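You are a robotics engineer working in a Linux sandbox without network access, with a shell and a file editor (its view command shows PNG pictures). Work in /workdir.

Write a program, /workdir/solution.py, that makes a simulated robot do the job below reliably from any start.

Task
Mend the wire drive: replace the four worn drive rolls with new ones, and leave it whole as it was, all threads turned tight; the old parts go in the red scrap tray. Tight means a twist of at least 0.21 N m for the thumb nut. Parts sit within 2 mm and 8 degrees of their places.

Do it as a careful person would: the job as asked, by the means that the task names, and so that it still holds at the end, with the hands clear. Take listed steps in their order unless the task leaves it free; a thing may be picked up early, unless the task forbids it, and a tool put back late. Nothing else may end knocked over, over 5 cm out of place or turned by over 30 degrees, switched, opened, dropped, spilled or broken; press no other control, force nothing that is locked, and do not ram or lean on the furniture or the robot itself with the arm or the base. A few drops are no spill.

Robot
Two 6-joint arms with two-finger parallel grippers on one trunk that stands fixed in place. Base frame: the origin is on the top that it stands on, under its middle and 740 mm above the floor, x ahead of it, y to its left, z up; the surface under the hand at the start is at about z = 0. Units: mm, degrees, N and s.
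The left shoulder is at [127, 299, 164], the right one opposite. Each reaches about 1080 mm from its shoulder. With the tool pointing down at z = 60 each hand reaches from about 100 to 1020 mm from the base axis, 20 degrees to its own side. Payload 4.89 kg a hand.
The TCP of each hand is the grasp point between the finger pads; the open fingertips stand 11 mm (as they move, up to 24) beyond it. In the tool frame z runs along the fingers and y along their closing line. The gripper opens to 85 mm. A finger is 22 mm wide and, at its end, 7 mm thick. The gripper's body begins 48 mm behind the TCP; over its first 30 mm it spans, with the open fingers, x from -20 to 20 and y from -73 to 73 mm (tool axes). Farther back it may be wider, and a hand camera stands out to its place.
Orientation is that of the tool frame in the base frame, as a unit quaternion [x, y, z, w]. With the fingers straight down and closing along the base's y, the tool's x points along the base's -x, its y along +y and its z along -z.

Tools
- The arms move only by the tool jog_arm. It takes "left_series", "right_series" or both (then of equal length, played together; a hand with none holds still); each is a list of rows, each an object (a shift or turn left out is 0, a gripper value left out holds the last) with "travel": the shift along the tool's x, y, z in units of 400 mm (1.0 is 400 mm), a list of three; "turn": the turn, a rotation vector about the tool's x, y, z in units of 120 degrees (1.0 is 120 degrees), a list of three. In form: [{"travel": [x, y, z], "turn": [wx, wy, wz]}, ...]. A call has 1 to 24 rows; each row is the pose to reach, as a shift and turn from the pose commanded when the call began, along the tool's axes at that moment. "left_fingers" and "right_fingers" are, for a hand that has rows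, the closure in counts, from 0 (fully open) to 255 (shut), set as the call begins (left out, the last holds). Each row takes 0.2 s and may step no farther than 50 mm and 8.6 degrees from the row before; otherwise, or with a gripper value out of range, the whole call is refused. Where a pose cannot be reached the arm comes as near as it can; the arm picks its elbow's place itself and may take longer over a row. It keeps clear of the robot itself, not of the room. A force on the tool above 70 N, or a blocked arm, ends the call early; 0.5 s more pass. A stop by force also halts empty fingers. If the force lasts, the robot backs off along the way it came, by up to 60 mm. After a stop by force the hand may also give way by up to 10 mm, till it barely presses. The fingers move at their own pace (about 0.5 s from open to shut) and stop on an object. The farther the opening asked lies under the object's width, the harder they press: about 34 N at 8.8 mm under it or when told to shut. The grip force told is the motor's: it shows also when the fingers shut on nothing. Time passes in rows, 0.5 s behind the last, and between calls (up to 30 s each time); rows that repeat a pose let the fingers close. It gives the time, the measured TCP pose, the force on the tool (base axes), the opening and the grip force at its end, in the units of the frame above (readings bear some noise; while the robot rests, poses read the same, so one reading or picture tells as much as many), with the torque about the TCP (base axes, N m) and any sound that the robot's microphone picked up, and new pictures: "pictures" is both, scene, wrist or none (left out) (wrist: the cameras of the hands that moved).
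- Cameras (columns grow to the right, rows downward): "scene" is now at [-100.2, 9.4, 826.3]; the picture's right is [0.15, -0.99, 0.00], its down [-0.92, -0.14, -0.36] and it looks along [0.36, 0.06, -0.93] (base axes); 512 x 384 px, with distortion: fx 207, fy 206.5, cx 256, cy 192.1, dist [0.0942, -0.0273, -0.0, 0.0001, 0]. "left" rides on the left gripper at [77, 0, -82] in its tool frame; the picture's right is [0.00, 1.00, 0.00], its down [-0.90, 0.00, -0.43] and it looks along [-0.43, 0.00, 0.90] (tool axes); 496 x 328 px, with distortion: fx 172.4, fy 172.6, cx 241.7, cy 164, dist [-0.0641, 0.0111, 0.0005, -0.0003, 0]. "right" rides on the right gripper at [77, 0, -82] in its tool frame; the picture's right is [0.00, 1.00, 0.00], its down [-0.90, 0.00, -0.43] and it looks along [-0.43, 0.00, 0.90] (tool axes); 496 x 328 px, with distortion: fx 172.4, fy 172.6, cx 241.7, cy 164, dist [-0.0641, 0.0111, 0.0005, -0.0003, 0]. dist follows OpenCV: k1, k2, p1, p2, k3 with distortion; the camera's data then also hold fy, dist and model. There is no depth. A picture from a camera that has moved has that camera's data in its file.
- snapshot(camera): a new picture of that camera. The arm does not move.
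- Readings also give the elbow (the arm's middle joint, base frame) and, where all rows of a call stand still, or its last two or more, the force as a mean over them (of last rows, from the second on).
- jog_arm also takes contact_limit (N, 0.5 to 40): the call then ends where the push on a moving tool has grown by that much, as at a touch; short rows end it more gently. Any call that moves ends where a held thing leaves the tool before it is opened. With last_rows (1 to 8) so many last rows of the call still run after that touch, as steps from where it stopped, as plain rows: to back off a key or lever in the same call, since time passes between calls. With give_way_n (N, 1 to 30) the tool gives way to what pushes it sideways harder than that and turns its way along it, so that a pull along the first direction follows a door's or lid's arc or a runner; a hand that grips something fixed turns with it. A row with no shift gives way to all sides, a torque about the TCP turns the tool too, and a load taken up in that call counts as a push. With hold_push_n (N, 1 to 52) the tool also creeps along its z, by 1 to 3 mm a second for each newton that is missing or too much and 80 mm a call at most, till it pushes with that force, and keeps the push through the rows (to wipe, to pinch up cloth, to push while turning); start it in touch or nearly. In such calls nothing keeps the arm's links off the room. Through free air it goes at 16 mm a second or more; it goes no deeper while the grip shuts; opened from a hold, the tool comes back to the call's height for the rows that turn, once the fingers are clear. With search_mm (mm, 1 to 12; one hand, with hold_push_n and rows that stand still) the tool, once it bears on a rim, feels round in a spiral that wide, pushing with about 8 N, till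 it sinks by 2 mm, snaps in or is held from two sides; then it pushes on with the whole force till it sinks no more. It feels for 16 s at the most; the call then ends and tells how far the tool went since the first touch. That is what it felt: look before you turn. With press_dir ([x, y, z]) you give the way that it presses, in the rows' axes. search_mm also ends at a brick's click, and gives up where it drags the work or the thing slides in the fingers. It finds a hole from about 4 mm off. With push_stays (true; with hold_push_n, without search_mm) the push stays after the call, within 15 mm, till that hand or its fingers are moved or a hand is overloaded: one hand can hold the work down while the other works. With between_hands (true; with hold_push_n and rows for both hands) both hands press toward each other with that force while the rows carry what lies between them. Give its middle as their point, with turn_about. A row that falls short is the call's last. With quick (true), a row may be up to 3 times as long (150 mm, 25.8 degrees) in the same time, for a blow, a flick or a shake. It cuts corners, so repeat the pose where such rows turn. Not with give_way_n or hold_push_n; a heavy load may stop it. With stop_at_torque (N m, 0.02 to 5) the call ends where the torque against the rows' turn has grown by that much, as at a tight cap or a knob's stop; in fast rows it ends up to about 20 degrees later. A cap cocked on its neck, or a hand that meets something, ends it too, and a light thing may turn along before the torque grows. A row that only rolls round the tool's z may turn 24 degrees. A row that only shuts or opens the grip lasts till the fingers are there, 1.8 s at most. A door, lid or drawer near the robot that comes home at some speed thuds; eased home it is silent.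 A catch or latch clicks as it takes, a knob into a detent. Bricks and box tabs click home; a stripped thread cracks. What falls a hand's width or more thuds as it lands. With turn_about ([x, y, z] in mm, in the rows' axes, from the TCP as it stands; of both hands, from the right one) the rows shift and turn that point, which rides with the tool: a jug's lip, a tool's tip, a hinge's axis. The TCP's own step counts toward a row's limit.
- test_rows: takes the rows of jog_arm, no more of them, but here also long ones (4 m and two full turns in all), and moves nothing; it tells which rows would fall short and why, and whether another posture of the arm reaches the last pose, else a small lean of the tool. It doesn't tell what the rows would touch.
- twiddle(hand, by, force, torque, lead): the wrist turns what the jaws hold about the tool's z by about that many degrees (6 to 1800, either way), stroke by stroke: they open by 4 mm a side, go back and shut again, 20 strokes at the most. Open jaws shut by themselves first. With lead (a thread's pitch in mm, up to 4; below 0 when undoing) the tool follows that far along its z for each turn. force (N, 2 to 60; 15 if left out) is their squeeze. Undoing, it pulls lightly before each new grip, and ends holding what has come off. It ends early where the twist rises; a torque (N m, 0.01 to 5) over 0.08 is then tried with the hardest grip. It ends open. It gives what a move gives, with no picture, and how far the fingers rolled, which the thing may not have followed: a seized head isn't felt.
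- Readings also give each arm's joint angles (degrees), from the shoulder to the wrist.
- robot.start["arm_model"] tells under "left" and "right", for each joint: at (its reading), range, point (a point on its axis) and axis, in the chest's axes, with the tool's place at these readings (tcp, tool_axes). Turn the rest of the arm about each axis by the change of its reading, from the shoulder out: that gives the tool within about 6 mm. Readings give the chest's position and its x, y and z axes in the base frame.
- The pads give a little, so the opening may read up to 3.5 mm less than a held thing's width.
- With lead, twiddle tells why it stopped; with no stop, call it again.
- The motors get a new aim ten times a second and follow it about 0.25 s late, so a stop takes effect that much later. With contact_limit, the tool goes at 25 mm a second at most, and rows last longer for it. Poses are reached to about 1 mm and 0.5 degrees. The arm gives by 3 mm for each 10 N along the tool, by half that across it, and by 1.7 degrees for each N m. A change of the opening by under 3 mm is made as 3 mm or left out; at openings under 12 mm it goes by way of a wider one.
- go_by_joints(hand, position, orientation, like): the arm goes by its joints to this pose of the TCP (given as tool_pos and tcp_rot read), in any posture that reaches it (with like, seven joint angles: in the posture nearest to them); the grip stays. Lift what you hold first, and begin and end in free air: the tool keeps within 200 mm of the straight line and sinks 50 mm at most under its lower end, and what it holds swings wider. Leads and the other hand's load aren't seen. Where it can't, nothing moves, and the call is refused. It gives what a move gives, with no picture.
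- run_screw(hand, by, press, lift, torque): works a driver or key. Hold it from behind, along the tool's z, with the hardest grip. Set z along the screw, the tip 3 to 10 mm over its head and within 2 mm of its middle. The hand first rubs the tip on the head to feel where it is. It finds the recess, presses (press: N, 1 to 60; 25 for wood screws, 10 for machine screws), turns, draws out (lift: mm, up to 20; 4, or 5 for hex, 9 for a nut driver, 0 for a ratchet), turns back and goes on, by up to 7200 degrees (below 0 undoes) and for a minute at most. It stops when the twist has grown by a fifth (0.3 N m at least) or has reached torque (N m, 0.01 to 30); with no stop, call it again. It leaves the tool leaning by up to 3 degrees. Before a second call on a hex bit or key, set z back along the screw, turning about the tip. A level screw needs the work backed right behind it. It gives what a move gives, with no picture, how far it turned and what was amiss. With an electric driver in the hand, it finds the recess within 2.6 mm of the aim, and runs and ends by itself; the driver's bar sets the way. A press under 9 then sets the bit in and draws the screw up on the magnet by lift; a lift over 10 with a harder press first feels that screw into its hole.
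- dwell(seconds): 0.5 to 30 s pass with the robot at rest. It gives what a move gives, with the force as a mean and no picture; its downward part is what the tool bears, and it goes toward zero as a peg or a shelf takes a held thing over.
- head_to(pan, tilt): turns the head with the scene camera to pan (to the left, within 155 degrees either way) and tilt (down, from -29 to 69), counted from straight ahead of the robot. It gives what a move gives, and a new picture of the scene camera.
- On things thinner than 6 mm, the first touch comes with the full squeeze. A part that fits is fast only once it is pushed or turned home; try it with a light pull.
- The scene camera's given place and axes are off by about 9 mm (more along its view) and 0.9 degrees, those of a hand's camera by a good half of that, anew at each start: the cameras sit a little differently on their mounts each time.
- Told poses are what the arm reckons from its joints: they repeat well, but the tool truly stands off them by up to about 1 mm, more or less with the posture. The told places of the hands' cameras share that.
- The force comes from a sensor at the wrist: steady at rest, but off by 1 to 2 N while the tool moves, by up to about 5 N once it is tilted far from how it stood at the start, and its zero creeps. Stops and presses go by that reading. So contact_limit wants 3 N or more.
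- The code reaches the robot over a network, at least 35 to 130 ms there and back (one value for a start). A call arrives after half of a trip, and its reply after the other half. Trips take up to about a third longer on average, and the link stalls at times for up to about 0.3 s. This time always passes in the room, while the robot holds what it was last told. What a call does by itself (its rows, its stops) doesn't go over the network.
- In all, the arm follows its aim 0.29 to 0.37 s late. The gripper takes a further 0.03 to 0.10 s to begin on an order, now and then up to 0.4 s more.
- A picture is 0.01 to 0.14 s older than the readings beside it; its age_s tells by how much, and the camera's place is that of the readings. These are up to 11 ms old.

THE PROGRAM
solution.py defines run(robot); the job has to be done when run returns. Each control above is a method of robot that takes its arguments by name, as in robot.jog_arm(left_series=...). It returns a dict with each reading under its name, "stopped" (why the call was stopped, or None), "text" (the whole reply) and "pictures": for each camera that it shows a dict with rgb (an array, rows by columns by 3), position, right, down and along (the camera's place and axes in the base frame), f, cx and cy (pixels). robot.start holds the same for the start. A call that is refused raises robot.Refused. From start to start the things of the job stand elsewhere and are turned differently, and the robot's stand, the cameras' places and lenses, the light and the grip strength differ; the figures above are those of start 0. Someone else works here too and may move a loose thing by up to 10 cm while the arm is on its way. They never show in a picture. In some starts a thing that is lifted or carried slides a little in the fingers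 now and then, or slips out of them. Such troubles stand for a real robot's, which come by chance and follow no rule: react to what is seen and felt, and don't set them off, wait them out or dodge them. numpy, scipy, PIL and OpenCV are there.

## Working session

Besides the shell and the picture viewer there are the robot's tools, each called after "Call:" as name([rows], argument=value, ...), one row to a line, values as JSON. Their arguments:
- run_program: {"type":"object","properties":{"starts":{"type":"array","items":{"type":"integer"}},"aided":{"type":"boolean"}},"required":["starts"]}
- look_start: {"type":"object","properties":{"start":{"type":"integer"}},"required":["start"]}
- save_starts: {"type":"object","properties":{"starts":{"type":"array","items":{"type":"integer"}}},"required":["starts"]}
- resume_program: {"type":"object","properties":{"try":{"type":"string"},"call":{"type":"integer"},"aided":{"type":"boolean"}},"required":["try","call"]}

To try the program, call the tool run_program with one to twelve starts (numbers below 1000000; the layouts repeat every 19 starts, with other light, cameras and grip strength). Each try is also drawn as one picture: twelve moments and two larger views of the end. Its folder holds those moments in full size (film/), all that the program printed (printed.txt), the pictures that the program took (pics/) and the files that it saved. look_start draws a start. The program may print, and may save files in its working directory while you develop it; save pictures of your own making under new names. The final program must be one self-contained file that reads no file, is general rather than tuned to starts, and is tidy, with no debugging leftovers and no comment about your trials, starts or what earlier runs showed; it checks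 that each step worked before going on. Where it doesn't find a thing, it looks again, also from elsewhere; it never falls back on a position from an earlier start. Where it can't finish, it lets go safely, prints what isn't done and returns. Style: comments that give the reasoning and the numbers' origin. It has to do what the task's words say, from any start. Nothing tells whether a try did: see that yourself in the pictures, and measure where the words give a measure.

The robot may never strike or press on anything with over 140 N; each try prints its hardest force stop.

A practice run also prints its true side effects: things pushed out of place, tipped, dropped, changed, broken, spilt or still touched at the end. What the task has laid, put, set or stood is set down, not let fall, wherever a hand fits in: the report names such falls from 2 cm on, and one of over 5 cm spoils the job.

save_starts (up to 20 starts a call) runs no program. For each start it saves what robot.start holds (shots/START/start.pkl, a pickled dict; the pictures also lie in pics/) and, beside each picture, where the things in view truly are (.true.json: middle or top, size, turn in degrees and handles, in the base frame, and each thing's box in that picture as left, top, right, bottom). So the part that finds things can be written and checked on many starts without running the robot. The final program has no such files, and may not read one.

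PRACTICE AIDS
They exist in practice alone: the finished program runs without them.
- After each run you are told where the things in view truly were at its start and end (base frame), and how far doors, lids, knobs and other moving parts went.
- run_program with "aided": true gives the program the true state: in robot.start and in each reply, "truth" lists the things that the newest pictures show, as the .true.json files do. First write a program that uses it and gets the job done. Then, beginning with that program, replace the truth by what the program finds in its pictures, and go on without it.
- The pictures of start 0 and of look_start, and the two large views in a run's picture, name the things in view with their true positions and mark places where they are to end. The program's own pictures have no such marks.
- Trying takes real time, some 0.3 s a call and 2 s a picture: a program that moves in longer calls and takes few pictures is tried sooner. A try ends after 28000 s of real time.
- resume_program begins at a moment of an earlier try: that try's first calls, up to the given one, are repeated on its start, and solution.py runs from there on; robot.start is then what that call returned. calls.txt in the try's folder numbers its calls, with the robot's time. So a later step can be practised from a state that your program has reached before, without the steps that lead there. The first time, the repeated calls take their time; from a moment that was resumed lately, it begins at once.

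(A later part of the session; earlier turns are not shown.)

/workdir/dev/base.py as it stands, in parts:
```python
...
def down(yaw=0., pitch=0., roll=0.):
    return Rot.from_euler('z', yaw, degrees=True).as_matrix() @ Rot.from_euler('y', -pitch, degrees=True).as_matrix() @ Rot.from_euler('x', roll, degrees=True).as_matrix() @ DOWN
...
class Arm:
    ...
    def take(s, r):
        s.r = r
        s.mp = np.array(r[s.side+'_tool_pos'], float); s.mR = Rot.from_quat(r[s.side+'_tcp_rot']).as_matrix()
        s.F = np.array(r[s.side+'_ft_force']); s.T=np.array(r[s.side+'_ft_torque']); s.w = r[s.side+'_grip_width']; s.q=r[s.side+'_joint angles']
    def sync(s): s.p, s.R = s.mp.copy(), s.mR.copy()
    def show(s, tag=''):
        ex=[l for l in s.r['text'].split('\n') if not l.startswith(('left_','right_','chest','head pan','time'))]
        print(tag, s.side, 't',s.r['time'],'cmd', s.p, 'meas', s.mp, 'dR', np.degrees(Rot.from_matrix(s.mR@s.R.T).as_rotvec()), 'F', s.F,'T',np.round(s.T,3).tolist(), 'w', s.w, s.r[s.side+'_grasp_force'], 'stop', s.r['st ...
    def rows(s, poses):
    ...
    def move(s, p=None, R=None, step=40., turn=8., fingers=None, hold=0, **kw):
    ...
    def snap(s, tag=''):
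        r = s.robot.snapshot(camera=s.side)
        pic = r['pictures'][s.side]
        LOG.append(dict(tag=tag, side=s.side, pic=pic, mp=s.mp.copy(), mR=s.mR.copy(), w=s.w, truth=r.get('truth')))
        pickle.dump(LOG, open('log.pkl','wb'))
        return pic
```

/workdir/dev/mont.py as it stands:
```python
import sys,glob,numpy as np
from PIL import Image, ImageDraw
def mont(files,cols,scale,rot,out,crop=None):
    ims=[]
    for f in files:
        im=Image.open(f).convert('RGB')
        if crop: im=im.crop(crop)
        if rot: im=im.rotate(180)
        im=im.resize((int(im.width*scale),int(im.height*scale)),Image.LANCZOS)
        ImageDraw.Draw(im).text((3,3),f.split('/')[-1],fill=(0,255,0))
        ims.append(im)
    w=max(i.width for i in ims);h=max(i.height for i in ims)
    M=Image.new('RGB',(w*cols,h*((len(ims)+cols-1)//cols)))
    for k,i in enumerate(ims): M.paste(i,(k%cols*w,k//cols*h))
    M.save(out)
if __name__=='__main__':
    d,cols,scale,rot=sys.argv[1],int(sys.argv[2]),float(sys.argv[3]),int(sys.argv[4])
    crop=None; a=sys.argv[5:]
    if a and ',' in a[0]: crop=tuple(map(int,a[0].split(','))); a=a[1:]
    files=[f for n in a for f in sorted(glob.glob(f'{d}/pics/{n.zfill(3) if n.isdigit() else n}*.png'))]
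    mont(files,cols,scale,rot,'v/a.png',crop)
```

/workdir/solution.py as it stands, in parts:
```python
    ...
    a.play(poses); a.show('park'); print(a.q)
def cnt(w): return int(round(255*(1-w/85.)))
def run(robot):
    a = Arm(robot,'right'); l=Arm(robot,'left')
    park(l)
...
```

Call:
run_program(starts=[0], aided=true)

```text
start 0: the program ran to its end; ended at 130 s after 37 calls; force stops 0; side effects: none; picture: runs/003_start0/film.png
truly, at the start (base frame, mm): new drive roll middle [197.0, 342.0, 6.0], turned -4.0 degrees; new drive roll middle [107.0, 124.0, 6.0], turned -97.0 degrees; new drive roll middle [297.0, 377.0, 6.0], turned -66.0 degrees; new drive roll middle [141.0, 250.0, 6.0], turned -27.0 degrees; keeper plate middle [250.0, 120.0, 91.0], turned -90.0 degrees; thumb nut middle [250.0, 212.0, 104.0], turned -90.0 degrees; thumb nut middle [250.0, 28.0, 104.0], turned -90.0 degrees; worn drive roll middle [229.0, 158.0, 80.0], turned -90.0 degrees; worn drive roll middle [229.0, 82.0, 80.0], turned -90.0 degrees; worn drive roll middle [270.0, 158.0, 80.0], turned -90.0 degrees; worn drive roll middle [270.0, 82.0, 80.0], turned -90.0 degrees; red scrap tray top [183.0, -111.0, 4.0], turned -93.0 degrees; leaflet middle [516.0, 205.0, 133.0], turned -95.0 degrees; red scrap tray middle [183.0, -111.0, 15.0], turned -93.0 degrees
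truly, at the end (base frame, mm): new drive roll middle [197.0, 342.0, 6.0], turned -4.0 degrees; new drive roll middle [107.0, 124.0, 6.0], turned -97.0 degrees; new drive roll middle [297.0, 377.0, 6.0], turned -66.0 degrees; new drive roll middle [141.0, 250.0, 6.0], turned -27.0 degrees; keeper plate middle [250.0, 120.0, 91.0], turned -90.0 degrees; thumb nut middle [250.0, 212.0, 104.0], turned -90.0 degrees; thumb nut middle [250.0, 28.0, 107.0], turned 110.0 degrees; worn drive roll middle [229.0, 158.0, 80.0], turned -90.0 degrees; worn drive roll middle [229.0, 82.0, 80.0], turned -90.0 degrees; worn drive roll middle [270.0, 158.0, 80.0], turned -90.0 degrees; worn drive roll middle [270.0, 82.0, 80.0], turned -90.0 degrees; red scrap tray top [183.0, -111.0, 4.0], turned -93.0 degrees; red scrap tray middle [183.0, -111.0, 15.0], turned -93.0 degrees; leaflet middle [516.0, 205.0, 133.0], turned -95.0 degrees; stop pin middle [240.0, -274.0, 30.0], turned 90.0 degrees; thick washer middle [177.0, -290.0, 4.0], turned 90.0 degrees
 the tool got ["right joints allow a turn about the tool's z of: [140.0, -200.0]", "stopped in row 9 (right hand): the force on the tool changed by as much as was asked; the commanded pose now lies on the row's line, as far along as the tool got"]
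  still right t 51.7 cmd [370.3 -59.9  22.9] meas [370.3 -59.9  22.9] dR [0. 0. 0.] F [-0.1 -0.3  0.9] T [0.03, 0.01, 0.02] w 35.1 0.3 stop None ["right joints allow a turn about the tool's z of: [140.0, -200.0]"]
  up right t 52.5 cmd [370. -60.  35.] meas [369.1 -60.3  34.7] dR [ 0.11 -0.    0.  ] F [-0.5 -0.3 -0.8] T [0.05, -0.08, 0.01] w 35.1 0.0 stop None ["right joints allow a turn about the tool's z of: [140.0, -200.0]"]
open 180 right t 54.2 cmd [370. -60.  35.] meas [370.1 -60.1  34.9] dR [0. 0. 0.] F [-0.8 -0.7 -0.5] T [0.07, -0.12, 0.01] w 25.1 0.0 stop None ["right joints allow a turn about the tool's z of: [140.0, -200.0]"]
touch right t 56.5 cmd [370.9 -59.7  23.5] meas [370.9 -59.7  23.5] dR [0. 0. 0.] F [-0.4  0.1  1. ] T [-0.01, -0.1, 0.02] w 25.1 0.0 stop stopped in row 9 (right hand): the force on the tool changed by as much as was asked; the commanded pose now lies on the row's line, as far along as the tool got ["right joints allow a turn about the tool's z of: [140.0, -200.0]", "stopped in row 9 (right hand): the force on the tool changed by as much as was asked; the commanded pose now lies on the row's line, as far along as the tool got"]
  still right t 57.5 cmd [370.9 -59.7  23.5] meas [370.9 -59.7  23.5] dR [ 0.11 -0.    0.  ] F [-0.4 -0.2  0.8] T [0.03, -0.08, 0.02] w 25.1 0.0 stop None ["right joints allow a turn about the tool's z of: [140.0, -200.0]"]
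  up right t 58.4 cmd [370. -60.  35.] meas [369.1 -60.1  35.6] dR [ 0.11 -0.    0.  ] F [ 0.   0.  -0.3] T [0.0, 0.01, 0.01] w 25.1 0.1 stop None ["right joints allow a turn about the tool's z of: [140.0, -200.0]"]
over right t 61.5 cmd [250.  28. 160.] meas [250.3  27.8 159.1] dR [-0.11  0.23  0.  ] F [ 0.1 -0.9 -0.2] T [0.14, 0.02, 0.03] w 45.1 0.1 stop None ["right joints allow a turn about the tool's z of: [120.0, -220.0]"]
at right t 62.4 cmd [250.  28. 124.] meas [250.3  27.4 124.3] dR [-0.11  0.11  0.  ] F [ 0.  -0.3  0.7] T [0.05, 0.0, 0.03] w 45.1 0.0 stop None ["right joints allow a turn about the tool's z of: [120.0, -220.0]"]
twiddle right t 129.8 cmd [250.  28. 124.] meas [250.2  27.7 127.4] dR [   0.36   -0.05 -160.42] F [-0.3 -0.2  0.2] T [0.03, -0.04, -0.01] w 44.8 0.0 stop None ['fingers rolled: -920.0', 'strokes: 6']
```

```bash
cd /workdir; grep -E "^(park|\[|open|touch|  still|  up)" runs/003_start0/printed.txt | sed 's/stop.*//; s/ T \[.*\] w/ w/' | cut -c1-170; ls runs/003_start0/pics/*.png; python3 dev/mont.py runs/003_start0 3 1 0 '00[1-9]' '01' '02' '03' 04
```

```text
park left t 6.9 cmd [-74. 310. 690.] meas [-73.1 310.5 689.7] dR [-0.16 -0.   -0.16] F [0.3 0.5 0. ] w 85.3 0.0 
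[89.6, -18.6, 0.0, 40.1, 21.6, 90.0, -0.5]
open 0 right t 22.8 cmd [370. -60.  35.] meas [370.  -60.3  35.1] dR [0. 0. 0.] F [-0.5  0.3  0.3] w 85.3 0.0 
touch right t 26.3 cmd [369.9 -60.2  10.5] meas [369.9 -60.2  10.5] dR [0. 0. 0.] F [-0.5 -0.1  0.9] w 85.3 0.2 
  still right t 27.3 cmd [369.9 -60.2  10.5] meas [369.9 -60.2  10.5] dR [0. 0. 0.] F [-0.5 -0.2  1.2] w 85.3 0.5 
  up right t 28.2 cmd [370. -60.  35.] meas [370.  -60.1  34.7] dR [ 0.   -0.11  0.  ] F [-0.5 -0.4 -0.3] w 85.3 0.0 
open 60 right t 29.9 cmd [370. -60.  35.] meas [370.2 -60.1  35.7] dR [0.   0.11 0.  ] F [-0.2 -0.2 -0.9] w 65.1 0.1 
touch right t 32.7 cmd [369.9 -60.   17.4] meas [369.9 -60.   17.4] dR [0. 0. 0.] F [-0.1  0.3  1.1] w 65.1 0.4 
  still right t 33.7 cmd [369.9 -60.   17.4] meas [369.9 -60.   17.4] dR [0. 0. 0.] F [-0.5  0.5  1.4] w 65.1 0.0 
  up right t 34.6 cmd [370. -60.  35.] meas [369.9 -60.   35. ] dR [ 0.   -0.11  0.  ] F [-0.3 -0.1 -0.8] w 65.1 0.0 
open 90 right t 36.2 cmd [370. -60.  35.] meas [369.9 -60.   34.8] dR [0. 0. 0.] F [-0.5 -0.1 -0.9] w 55.1 0.0 
touch right t 38.9 cmd [370.  -60.   19.7] meas [370.  -60.   19.7] dR [0. 0. 0.] F [-0.1 -0.3  1.4] w 55.1 0.0 
  still right t 39.9 cmd [370.  -60.   19.7] meas [370.  -60.   19.7] dR [0. 0. 0.] F [-0.1 -0.4  0.8] w 55.1 0.2 
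  up right t 40.8 cmd [370. -60.  35.] meas [370.1 -59.7  35.2] dR [ 0.11 -0.11  0.  ] F [-0.7  0.  -0.6] w 55.1 0.0 
open 120 right t 42.4 cmd [370. -60.  35.] meas [370.1 -59.6  35.1] dR [-0.11  0.   -0.  ] F [-0.2  0.1 -0.4] w 45.1 0.1 
touch right t 44.8 cmd [370.3 -59.9  21.6] meas [370.3 -59.9  21.6] dR [0. 0. 0.] F [-0.6  0.5  1.4] w 45.1 0.6 
  still right t 45.8 cmd [370.3 -59.9  21.6] meas [370.3 -59.9  21.6] dR [ 0.   -0.11  0.  ] F [-0.7  0.1  0.9] w 45.1 0.2 
  up right t 46.7 cmd [370. -60.  35.] meas [370.  -59.9  34.2] dR [ 0.   -0.11  0.  ] F [ 0.1  0.  -0.8] w 45.1 0.0 
open 150 right t 48.4 cmd [370. -60.  35.] meas [370.1 -59.9  35.9] dR [ 0.11 -0.    0.  ] F [-0.2  0.1 -0.9] w 35.1 0.1 
touch right t 50.6 cmd [370.3 -59.9  22.9] meas [370.3 -59.9  22.9] dR [0. 0. 0.] F [ 0.4 -0.3  1.1] w 35.1 0.0 
  still right t 51.7 cmd [370.3 -59.9  22.9] meas [370.3 -59.9  22.9] dR [0. 0. 0.] F [-0.1 -0.3  0.9] w 35.1 0.3 
  up right t 52.5 cmd [370. -60.  35.] meas [369.1 -60.3  34.7] dR [ 0.11 -0.    0.  ] F [-0.5 -0.3 -0.8] w 35.1 0.0 
open 180 right t 54.2 cmd [370. -60.  35.] meas [370.1 -60.1  34.9] dR [0. 0. 0.] F [-0.8 -0.7 -0.5] w 25.1 0.0 
touch right t 56.5 cmd [370.9 -59.7  23.5] meas [370.9 -59.7  23.5] dR [0. 0. 0.] F [-0.4  0.1  1. ] w 25.1 0.0 
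  still right t 57.5 cmd [370.9 -59.7  23.5] meas [370.9 -59.7  23.5] dR [ 0.11 -0.    0.  ] F [-0.4 -0.2  0.8] w 25.1 0.0 
  up right t 58.4 cmd [370. -60.  35.] meas [369.1 -60.1  35.6] dR [ 0.11 -0.    0.  ] F [ 0.   0.  -0.3] w 25.1 0.1 
runs/003_start0/pics/000_left.png
runs/003_start0/pics/000_right.png
runs/003_start0/pics/000_scene.png
runs/003_start0/pics/004_scene.png
runs/003_start0/pics/005_scene.png
runs/003_start0/pics/006_scene.png
runs/003_start0/pics/007_scene.png
runs/003_start0/pics/047_right.png
```

View /workdir/v/a.png

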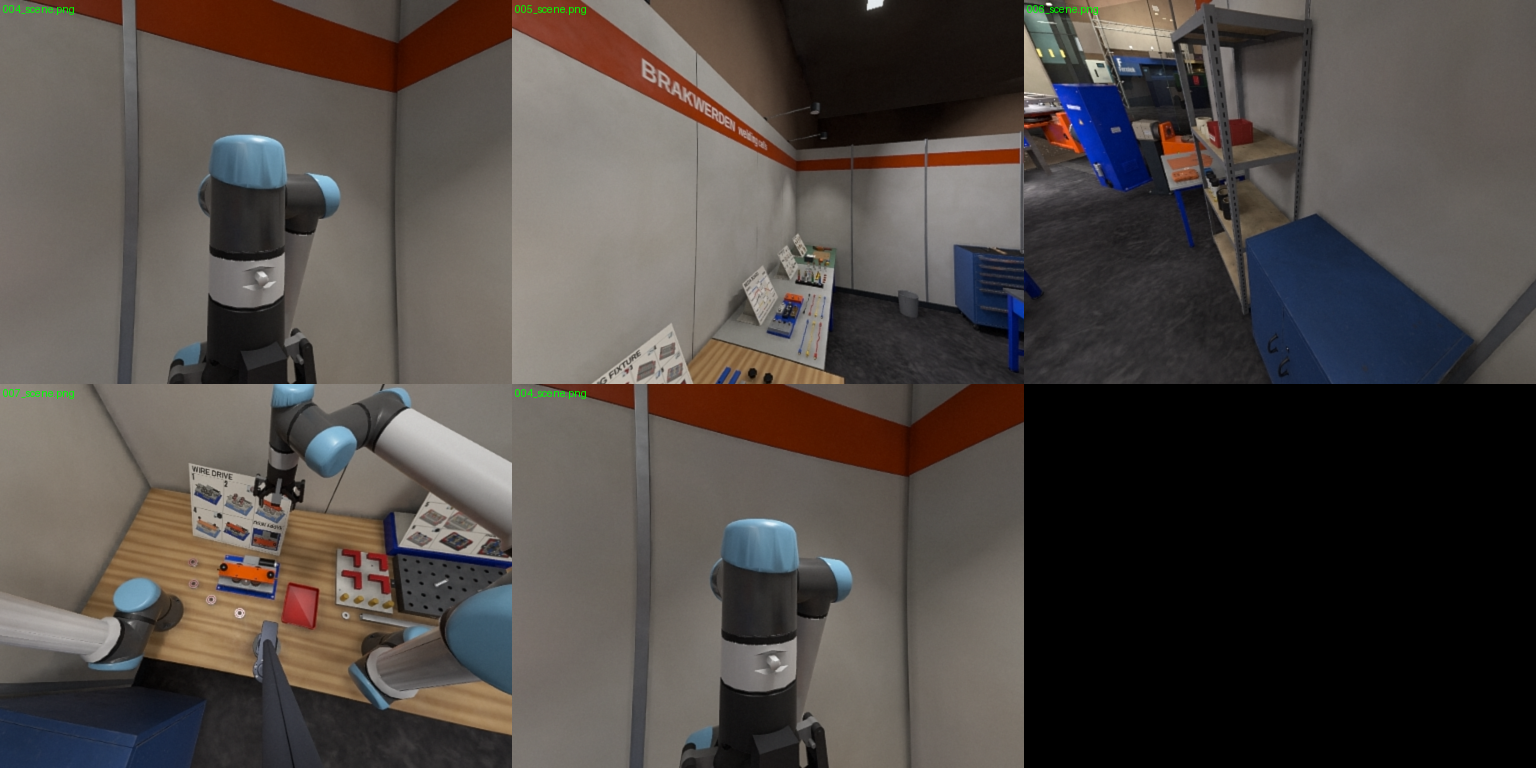

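```bash
cd /workdir; python3 - <<'E'
s=open('dev/base.py').read()
s=s.replace("LOG=[]","LOG=[]\n_print=print\ndef print(*a):\n    with open('dbg.txt','a') as f: _print(*a,file=f)\n")
s=s.replace("'head pan','time'))","'head pan','time','right joints','left joints','stopped'))").replace("'stop', s.r['stopped'],","(s.r['stopped'] or '')[:150],")
s+='''
def cnt(w): return int(round(255*(1-w/85.)))
'''
open('dev/base.py','w').write(s)
E
cat > dev/e3.py <<'E'
def tw(a,**k):
    r=a.robot.twiddle(hand=a.side,**k); a.take(r); a.show('twiddle'); a.sync(); print(a.q); return r
def run(robot):
    a = Arm(robot,'right')
    for y,put in [(28,[370,-80]),(212,[390,-20])]:
        if y==212:
            a.move([250,y,160],down(),fingers=cnt(45)); a.show('over'); a.sync()
            a.move([250,y,124],down()); a.show('at')
        for i in range(6):
            tw(a,by=-1800,force=20,lead=-1.25,torque=0.6)
            if a.w<33: break
        a.snap('nut')
        a.move(a.p+[0,0,30],step=5,contact_limit=8); a.show('lift'); a.snap('nut lifted')
        yaw=a.q[0]-a.q[6]
        a.move(R=down(yaw/2)); a.move(R=down(0)); a.snap('nut lifted')
        a.move([*put,170]); a.move([*put,40]); a.show(); 
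        a.move([*put,15],step=2,contact_limit=4); a.show('put')
        a.move(fingers=cnt(45),hold=1); a.show('open'); a.snap('nut down')
        a.move([*put,170]); a.show(); a.sync()
    a.move([300,120,150],down()); a.snap('plate')
    a.move([250,120,160],down(90),fingers=cnt(75)); a.show(); a.sync(); a.snap('plate')
    a.move([250,120,103],down(90)); a.show()
    a.move(fingers=cnt(45),hold=3); a.show('grip'); a.snap('plate held')
    a.move([250,120,140],step=3,contact_limit=15); a.show('lift'); a.snap('plate lifted')
    a.move([250,120,200]); a.move([380,360,200]); a.show()
E
cat dev/base.py dev/e3.py > solution.py
```

```text
(no output)
```

Call:
resume_program(try="003_start0", call=37, aided=true)

```text
start 0: the program ran to its end; ended at 463 s after 42 calls; force stops 0; side effects: wd keeper is still touched; picture: runs/004_start0/film.png
truly, at the start (base frame, mm): new drive roll middle [197.0, 342.0, 6.0], turned -4.0 degrees; new drive roll middle [107.0, 124.0, 6.0], turned -97.0 degrees; new drive roll middle [297.0, 377.0, 6.0], turned -66.0 degrees; new drive roll middle [141.0, 250.0, 6.0], turned -27.0 degrees; keeper plate middle [250.0, 120.0, 91.0], turned -90.0 degrees; thumb nut middle [250.0, 212.0, 104.0], turned -90.0 degrees; thumb nut middle [250.0, 28.0, 104.0], turned -90.0 degrees; worn drive roll middle [229.0, 158.0, 80.0], turned -90.0 degrees; worn drive roll middle [229.0, 82.0, 80.0], turned -90.0 degrees; worn drive roll middle [270.0, 158.0, 80.0], turned -90.0 degrees; worn drive roll middle [270.0, 82.0, 80.0], turned -90.0 degrees; red scrap tray top [183.0, -111.0, 4.0], turned -93.0 degrees; leaflet middle [516.0, 205.0, 133.0], turned -95.0 degrees; red scrap tray middle [183.0, -111.0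, 15.0], turned -93.0 degrees
truly, at the end (base frame, mm): new drive roll middle [197.0, 342.0, 6.0], turned -4.0 degrees; new drive roll middle [107.0, 124.0, 6.0], turned -97.0 degrees; new drive roll middle [297.0, 377.0, 6.0], turned -66.0 degrees; new drive roll middle [141.0, 250.0, 6.0], turned -27.0 degrees; keeper plate middle [380.0, 359.0, 187.0], turned -90.0 degrees; thumb nut middle [390.0, -19.0, 9.0], turned 89.0 degrees; worn drive roll middle [229.0, 158.0, 80.0], turned -90.0 degrees; worn drive roll middle [229.0, 82.0, 80.0], turned -90.0 degrees; worn drive roll middle [270.0, 158.0, 80.0], turned -90.0 degrees; worn drive roll middle [270.0, 82.0, 80.0], turned -90.0 degrees; leaflet middle [516.0, 205.0, 133.0], turned -95.0 degrees
```

```bash
cd /workdir; cut -c1-260 runs/004_start0/dbg.txt; ls runs/004_start0/pics/ | grep png | tr '\n' ' '; tail -3 runs/004_start0/calls.txt;  python3 dev/mont.py runs/004_start0 4 0.8 1 '*[0-9]_right'
```

```text
twiddle right t 205.2 cmd [250.2  27.6 127.4] meas [250.2  27.6 133.2] dR [-0.02  0.81 -0.13] F [-0.7  0.   0. ] T [0.02, -0.08, 0.02] w 44.8 0.0  ['fingers rolled: -900.0', 'strokes: 6']
[50.8, 5.1, 0.0, 117.7, 122.7, 89.6, -148.6]
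twiddle right t 236.6 cmd [250.2  27.6 133.2] meas [250.2  28.1 139. ] dR [-0.32 -0.17  0.  ] F [-0.1 -0.2 -0.7] T [0.03, -0.01, -0.01] w 30.0 33.7 it has come off its thread and is still held ['fingers rolled: -360.0', 'strokes: 3']
[51.0, 4.8, 0.0, 116.9, 121.4, 89.9, -148.5]
lift right t 238.6 cmd [250.2  28.1 169. ] meas [250.   27.7 168.6] dR [0. 0. 0.] F [-0.5 -0.2 -0.5] T [0.06, -0.06, -0.02] w 30.0 33.7  []
 right t 248.3 cmd [370. -80.  40.] meas [370.2 -80.5  40.7] dR [0.11 0.   0.34] F [-0.2  0.6  0.4] T [-0.06, -0.01, 0.01] w 30.0 34.0  []
put right t 250.2 cmd [370.4 -80.3  31.5] meas [370.4 -80.3  31.5] dR [0. 0. 0.] F [-0.3  0.   1.3] T [0.02, -0.06, 0.02] w 30.0 33.9 stopped in row 7 (right hand): the force on the tool changed by as much as was asked; the commanded pose now lies on the row's
open right t 251.5 cmd [370.4 -80.3  31.5] meas [370.4 -80.2  31.5] dR [0. 0. 0.] F [-0.3  0.   1.2] T [0.02, -0.04, 0.02] w 44.8 0.1  []
 right t 253.0 cmd [370. -80. 170.] meas [369.8 -80.  169.9] dR [ 0.11 -0.11 -0.  ] F [-0.5  0.1 -0.6] T [0.0, -0.08, 0.01] w 44.8 0.0  []
over right t 255.4 cmd [250. 212. 160.] meas [250.4 212.8 158.5] dR [-0.11  0.   -0.34] F [ 0.  -0.8 -0.1] T [0.13, -0.01, -0.01] w 44.8 0.0  []
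at right t 256.2 cmd [250. 212. 124.] meas [250.1 211.7 124.7] dR [-0.    0.    0.34] F [ 0.1 -0.4  0.6] T [0.08, 0.02, 0.02] w 44.8 0.1  []
twiddle right t 323.0 cmd [250. 212. 124.] meas [250.1 211.7 128.6] dR [   0.47    0.16 -150.2 ] F [ 0.1 -0.4 -0.3] T [0.07, 0.03, 0.01] w 44.8 0.0  ['fingers rolled: -930.0', 'strokes: 6']
[61.6, 27.0, 0.0, 89.2, 116.5, 90.3, -148.2]
twiddle right t 385.1 cmd [250.1 211.7 128.6] meas [250.1 211.4 132.1] dR [0.41 0.7  0.22] F [ 0.1 -0.1  0. ] T [0.04, 0.02, 0.01] w 44.8 0.1  ['fingers rolled: -720.0', 'strokes: 5']
[61.3, 26.6, 0.0, 89.1, 116.1, 89.3, -148.7]
twiddle right t 431.4 cmd [250.1 211.4 132.1] meas [250.1 211.5 139.8] dR [-0.17  0.19  0.  ] F [-0.1  0.  -0.4] T [0.03, 0.01, 0.02] w 30.0 33.9 it has come off its thread and is still held ['fingers rolled: -540.0', 'strokes: 4']
[61.2, 26.3, 0.0, 88.3, 114.7, 89.2, -148.8]
lift right t 433.4 cmd [250.1 211.5 169.8] meas [249.9 211.4 170. ] dR [0. 0. 0.] F [-0.8 -1.1 -0.8] T [0.18, -0.09, 0.01] w 30.0 34.2  []
 right t 443.9 cmd [390. -20.  40.] meas [390.5 -19.3  40. ] dR [-0.   -0.23  0.23] F [-0.3 -0.9  0.3] T [0.15, -0.04, 0.03] w 30.0 34.0  []
put right t 445.7 cmd [390.7 -19.6  32.1] meas [390.7 -19.6  32.1] dR [0. 0. 0.] F [-0.3 -0.4  0.8] T [0.08, -0.01, 0.03] w 30.0 33.1 stopped in row 6 (right hand): the force on the tool changed by as much as was asked; the commanded pose now lies on the row's
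open right t 447.0 cmd [390.7 -19.6  32.1] meas [390.7 -19.6  32.1] dR [0. 0. 0.] F [-0.2 -0.2  0.1] T [0.06, 0.0, 0.02] w 44.8 0.1  []
 right t 448.5 cmd [390. -20. 170.] meas [389.8 -20.  170.5] dR [ 0.   -0.11 -0.  ] F [-0.2 -0.3  0.2] T [0.06, 0.0, 0.01] w 44.8 0.0  []
 right t 453.5 cmd [250. 120. 160.] meas [250.5 119.8 160.1] dR [-0.08  0.24  0.  ] F [ 0.4 -0.4  0. ] T [0.07, 0.07, 0.03] w 74.8 0.1  []
 right t 454.6 cmd [250. 120. 103.] meas [250.4 120.4 103.2] dR [ 0.    0.16 -0.16] F [ 0.1 -0.3  0.2] T [0.06, 0.04, 0.04] w 74.8 0.1  []
grip right t 456.2 cmd [250. 120. 103.] meas [250.7 120.4 103.5] dR [ 0.24  0.08 -0.16] F [-0.4 -1.1  0.2] T [0.33, 0.03, 0.07] w 55.9 34.2  []
lift right t 459.6 cmd [250. 120. 140.] meas [249.9 120.5 140.2] dR [ 0.08  0.08 -0.16] F [-0.4 -0.6 -3.1] T [0.1, -0.03, 0.01] w 55.9 33.7  []
 right t 462.7 cmd [380. 360. 200.] meas [380.8 359.8 199.7] dR [ 0.16  0.16 -0.16] F [-0.1 -0.9 -3. ] T [0.15, -0.01, 0.03] w 55.9 33.7  []
049_right.png 054_right.png 056_right.png 059_right.png 065_right.png 075_right.png 077_right.png 080_right.png 085_right.png 088_right.png 090_right.png 094_right.png 096_right.png 77 459.6 s snapshot
78 460.7 s jog_arm
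79 462.7 s jog_arm
```

View /workdir/v/a.png

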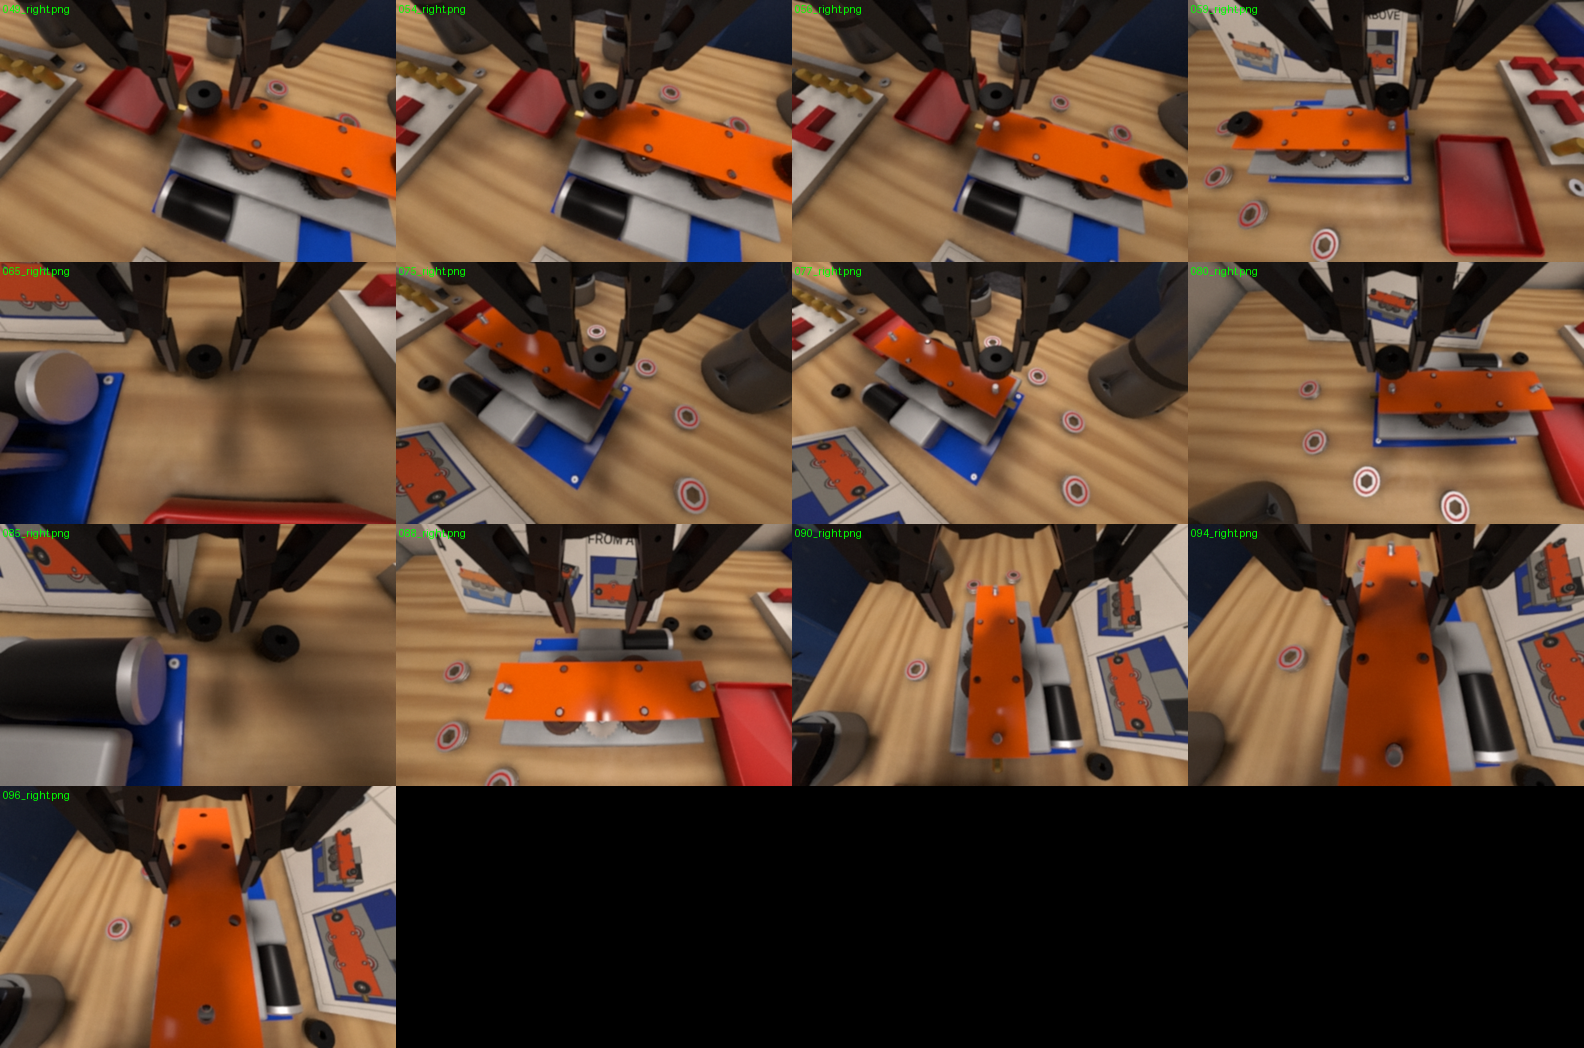

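```bash
cd /workdir; cat > dev/e4.py <<'E'
def run(robot):
    a = Arm(robot,'right')
    a.move([370,300,200],down(90)); a.move([370,300,35]); a.move([370,300,10],step=2,contact_limit=6); a.show('plate down')
    a.move(fingers=cnt(70),hold=1); a.snap('plate down'); a.move([370,300,200]); a.sync()
    a.move([300,120,150],down(0)); a.snap('worn')
    spots=[(160,-80),(160,-140),(210,-80),(210,-140)]
    for (x,y),sp in zip([(229.5,82),(229.5,158),(270.5,82),(270.5,158)],spots):
        a.move([x,y,140],down(),fingers=cnt(52)); a.show('over'); a.sync()
        a.move([x,y,98],down(),step=5,contact_limit=6); a.show('at')
        a.move(fingers=cnt(30),hold=1); a.show('grip'); a.snap('worn held')
        a.move([x,y,140],step=4,contact_limit=25); a.show('lift'); a.snap('worn lifted')
        a.move([*sp,140]); a.move([*sp,40]); a.move([*sp,15],step=2,contact_limit=4); a.show('put')
        a.move(fingers=cnt(50),hold=1); a.move([*sp,140]); a.sync()
    a.snap('tray')
    for p,yaw in [([300,120,150],0),([300,120,125],0),([270,82,125],0),([250,120,125],90),([250,170,125],90),([200,120,125],180),([250,120,125],-90)]:
        y0=a.q[0]-a.q[6]
        a.move(p,down((yaw+y0)/2),fingers=0); a.move(p,down(yaw)); a.show(); a.snap('shafts')
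    a.move([200,120,140],down(0)); a.move([260,120,130],down(0,35)); a.show(); a.snap('shafts side')
    a.move([141,250,150],down(0)); a.show()
    for p in [(190,250,60),(190,250,30),(141,250,60)]:
        a.move(p); a.show(); a.snap('new')
E
sed -i 's/for p in \[(190,250,60),(190,250,30),(141,250,60)\]/for p in [(141,250,130),(141,250,90)]/' dev/e4.py
cat dev/base.py dev/e4.py > solution.py
```

```text
(no output)
```

Call:
resume_program(try="004_start0", call=79, aided=true)

```text
start 0: the program ran to its end; ended at 571 s after 82 calls; force stops 0; side effects: none; picture: runs/005_start0/film.png
truly, at the start (base frame, mm): new drive roll middle [197.0, 342.0, 6.0], turned -4.0 degrees; new drive roll middle [107.0, 124.0, 6.0], turned -97.0 degrees; new drive roll middle [297.0, 377.0, 6.0], turned -66.0 degrees; new drive roll middle [141.0, 250.0, 6.0], turned -27.0 degrees; keeper plate middle [250.0, 120.0, 91.0], turned -90.0 degrees; thumb nut middle [250.0, 212.0, 104.0], turned -90.0 degrees; thumb nut middle [250.0, 28.0, 104.0], turned -90.0 degrees; worn drive roll middle [229.0, 158.0, 80.0], turned -90.0 degrees; worn drive roll middle [229.0, 82.0, 80.0], turned -90.0 degrees; worn drive roll middle [270.0, 158.0, 80.0], turned -90.0 degrees; worn drive roll middle [270.0, 82.0, 80.0], turned -90.0 degrees; red scrap tray top [183.0, -111.0, 4.0], turned -93.0 degrees; leaflet middle [516.0, 205.0, 133.0], turned -95.0 degrees; red scrap tray middle [183.0, -111.0, 15.0], turned -93.0 degrees
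truly, at the end (base frame, mm): new drive roll middle [197.0, 342.0, 6.0], turned -4.0 degrees; new drive roll middle [107.0, 124.0, 6.0], turned -97.0 degrees; new drive roll middle [297.0, 377.0, 6.0], turned -66.0 degrees; new drive roll middle [141.0, 250.0, 6.0], turned -27.0 degrees; keeper plate middle [370.0, 300.0, 7.0], turned -90.0 degrees; thumb nut middle [390.0, -19.0, 9.0], turned 89.0 degrees; thumb nut middle [370.0, -80.0, 9.0], turned 91.0 degrees; worn drive roll middle [162.0, -146.0, 10.0], turned -91.0 degrees; worn drive roll middle [161.0, -85.0, 10.0], turned -90.0 degrees; worn drive roll middle [211.0, -144.0, 10.0], turned -91.0 degrees; worn drive roll middle [212.0, -82.0, 10.0], turned -91.0 degrees; red scrap tray top [183.0, -115.0, 4.0], turned -93.0 degrees; leaflet middle [516.0, 205.0, 133.0], turned -95.0 degrees; red scrap tray middle [183.0, -115.0, 15.0], turned -93.0 degrees
```

```bash
cd /workdir; sed 's/dR \[[^]]*\]//; s/right t//' runs/005_start0/dbg.txt | cut -c1-150 | head -22; ls runs/005_start0/pics/ | grep png | tr '\n' ' '; tail -1 runs/005_start0/calls.txt;  python3 - <<'E'
import glob,sys
sys.path.insert(0,'dev')
from mont import mont
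f=sorted(glob.glob('runs/005_start0/pics/*right.png'))
mont(f[:4]+f[-11:-10]+f[-2:-1],3,1,1,'v/a.png')
mont(f[-9:-5]+f[-4:-2],2,2.5,1,'v/b.png',(90,20,400,220))
E
```

```text
plate down  468.2 cmd [370.6 300.2  20.7] meas [370.6 300.2  20.7]  F [-0.2 -0.1 -1.9] T [0.02, 0.0, 0.03] w 55.9 33.5 stopped in row 11 (right hand):
over  475.6 cmd [229.5  82.  140. ] meas [228.   82.8 139.4]  F [ 0.  -0.5 -0.1] T [0.11, 0.03, 0.02] w 52.4 0.1  []
at  478.1 cmd [229.5  82.   98. ] meas [229.5  82.1  98.3]  F [ 0.4 -0.4  0.6] T [0.08, 0.07, 0.04] w 52.4 0.1  []
grip  479.3 cmd [229.5  82.   98. ] meas [229.5  82.   98.4]  F [-0.8 -0.7  0.8] T [0.1, -0.03, 0.02] w 40.0 29.2  []
lift  482.2 cmd [229.5  82.  140. ] meas [229.6  81.6 140.1]  F [-0.8 -0.4 -1.2] T [0.09, -0.1, 0.01] w 40.0 27.9  []
put  487.4 cmd [160.2 -80.1  28.2] meas [160.2 -80.1  28.2]  F [ 0.  -0.5  0.2] T [0.08, 0.01, 0.04] w 40.0 28.2 stopped in row 8 (right hand): the fo
over  492.0 cmd [229.5 158.  140. ] meas [230.5 158.3 138.7]  F [-0.3 -0.7  0.1] T [0.13, -0.03, 0.01] w 52.9 0.0  []
at  494.5 cmd [229.5 158.   98. ] meas [229.8 157.9  98.6]  F [-0.2  0.2  0.6] T [-0.02, -0.01, 0.03] w 52.9 0.1  []
grip  495.7 cmd [229.5 158.   98. ] meas [229.7 157.7  98.7]  F [-0.5 -0.2  0.5] T [-0.01, 0.0, 0.02] w 40.0 30.5  []
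lift  498.6 cmd [229.5 158.  140. ] meas [229.6 157.7 140.3]  F [-0.4 -0.3 -1.4] T [0.07, -0.03, 0.02] w 40.0 30.0  []
put  503.3 cmd [ 161.9 -140.    46.4] meas [ 161.9 -140.    46.4]  F [ 1.1 -0.4  2. ] T [0.02, -0.05, 0.06] w 40.0 30.4 stopped in row 2 (right hand):
over  507.9 cmd [270.5  82.  140. ] meas [270.3  82.7 138.7]  F [-0.3 -0.9  0. ] T [0.15, -0.03, 0.03] w 52.9 0.0  []
at  510.4 cmd [270.5  82.   98. ] meas [270.3  81.5  98.6]  F [-0.2 -0.3  0.1] T [0.06, -0.01, 0.05] w 52.9 0.0  []
grip  511.6 cmd [270.5  82.   98. ] meas [270.3  81.5  98.8]  F [-0.6 -0.6  0.3] T [0.06, -0.03, 0.03] w 40.0 30.5  []
lift  514.6 cmd [270.5  82.  140. ] meas [270.5  81.4 140.8]  F [ 0.3 -0.9 -1.6] T [0.15, 0.09, 0.02] w 40.0 30.7  []
put  518.2 cmd [210.4 -79.5  46.3] meas [210.4 -79.5  46.3]  F [-0.1 -0.7  1.3] T [0.13, 0.04, 0.05] w 40.0 30.8 stopped in row 1 (right hand): the fo
over  522.8 cmd [270.5 158.  140. ] meas [270.  159.4 138.7]  F [-1.1 -1.3  0. ] T [0.21, -0.15, 0.02] w 52.9 0.1  []
at  525.2 cmd [270.5 158.   98. ] meas [270.3 158.1  98.9]  F [-0.5 -0.7  0.4] T [0.1, -0.04, 0.03] w 52.9 0.0  []
grip  526.5 cmd [270.5 158.   98. ] meas [270.3 158.   99. ]  F [-0.1 -0.7  0.9] T [0.05, 0.0, 0.03] w 40.0 30.6  []
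lift  529.4 cmd [270.5 158.  140. ] meas [270.8 157.6 140.4]  F [-0.3 -0.5 -1.6] T [0.08, -0.04, 0.02] w 40.0 30.3  []
put  535.0 cmd [ 210.1 -139.7   28.9] meas [ 210.1 -139.7   28.9]  F [ 0.1 -0.3  0.3] T [0.07, 0.02, 0.03] w 40.0 30.8 stopped in row 7 (right hand): 
  540.5 cmd [300. 120. 150.] meas [299.3 120.3 149.4]  F [-0.3 -0.7  0. ] T [0.12, -0.04, 0.03] w 84.8 0.1  []
105_right.png 108_right.png 113_right.png 115_right.png 124_right.png 126_right.png 136_right.png 138_right.png 147_right.png 149_right.png 156_right.png 159_right.png 162_right.png 165_right.png 168_right.png 171_right.png 174_right.png 178_right.png 181_right.png 184_right.png 186_right.png 161 570.6 s snapshot
```

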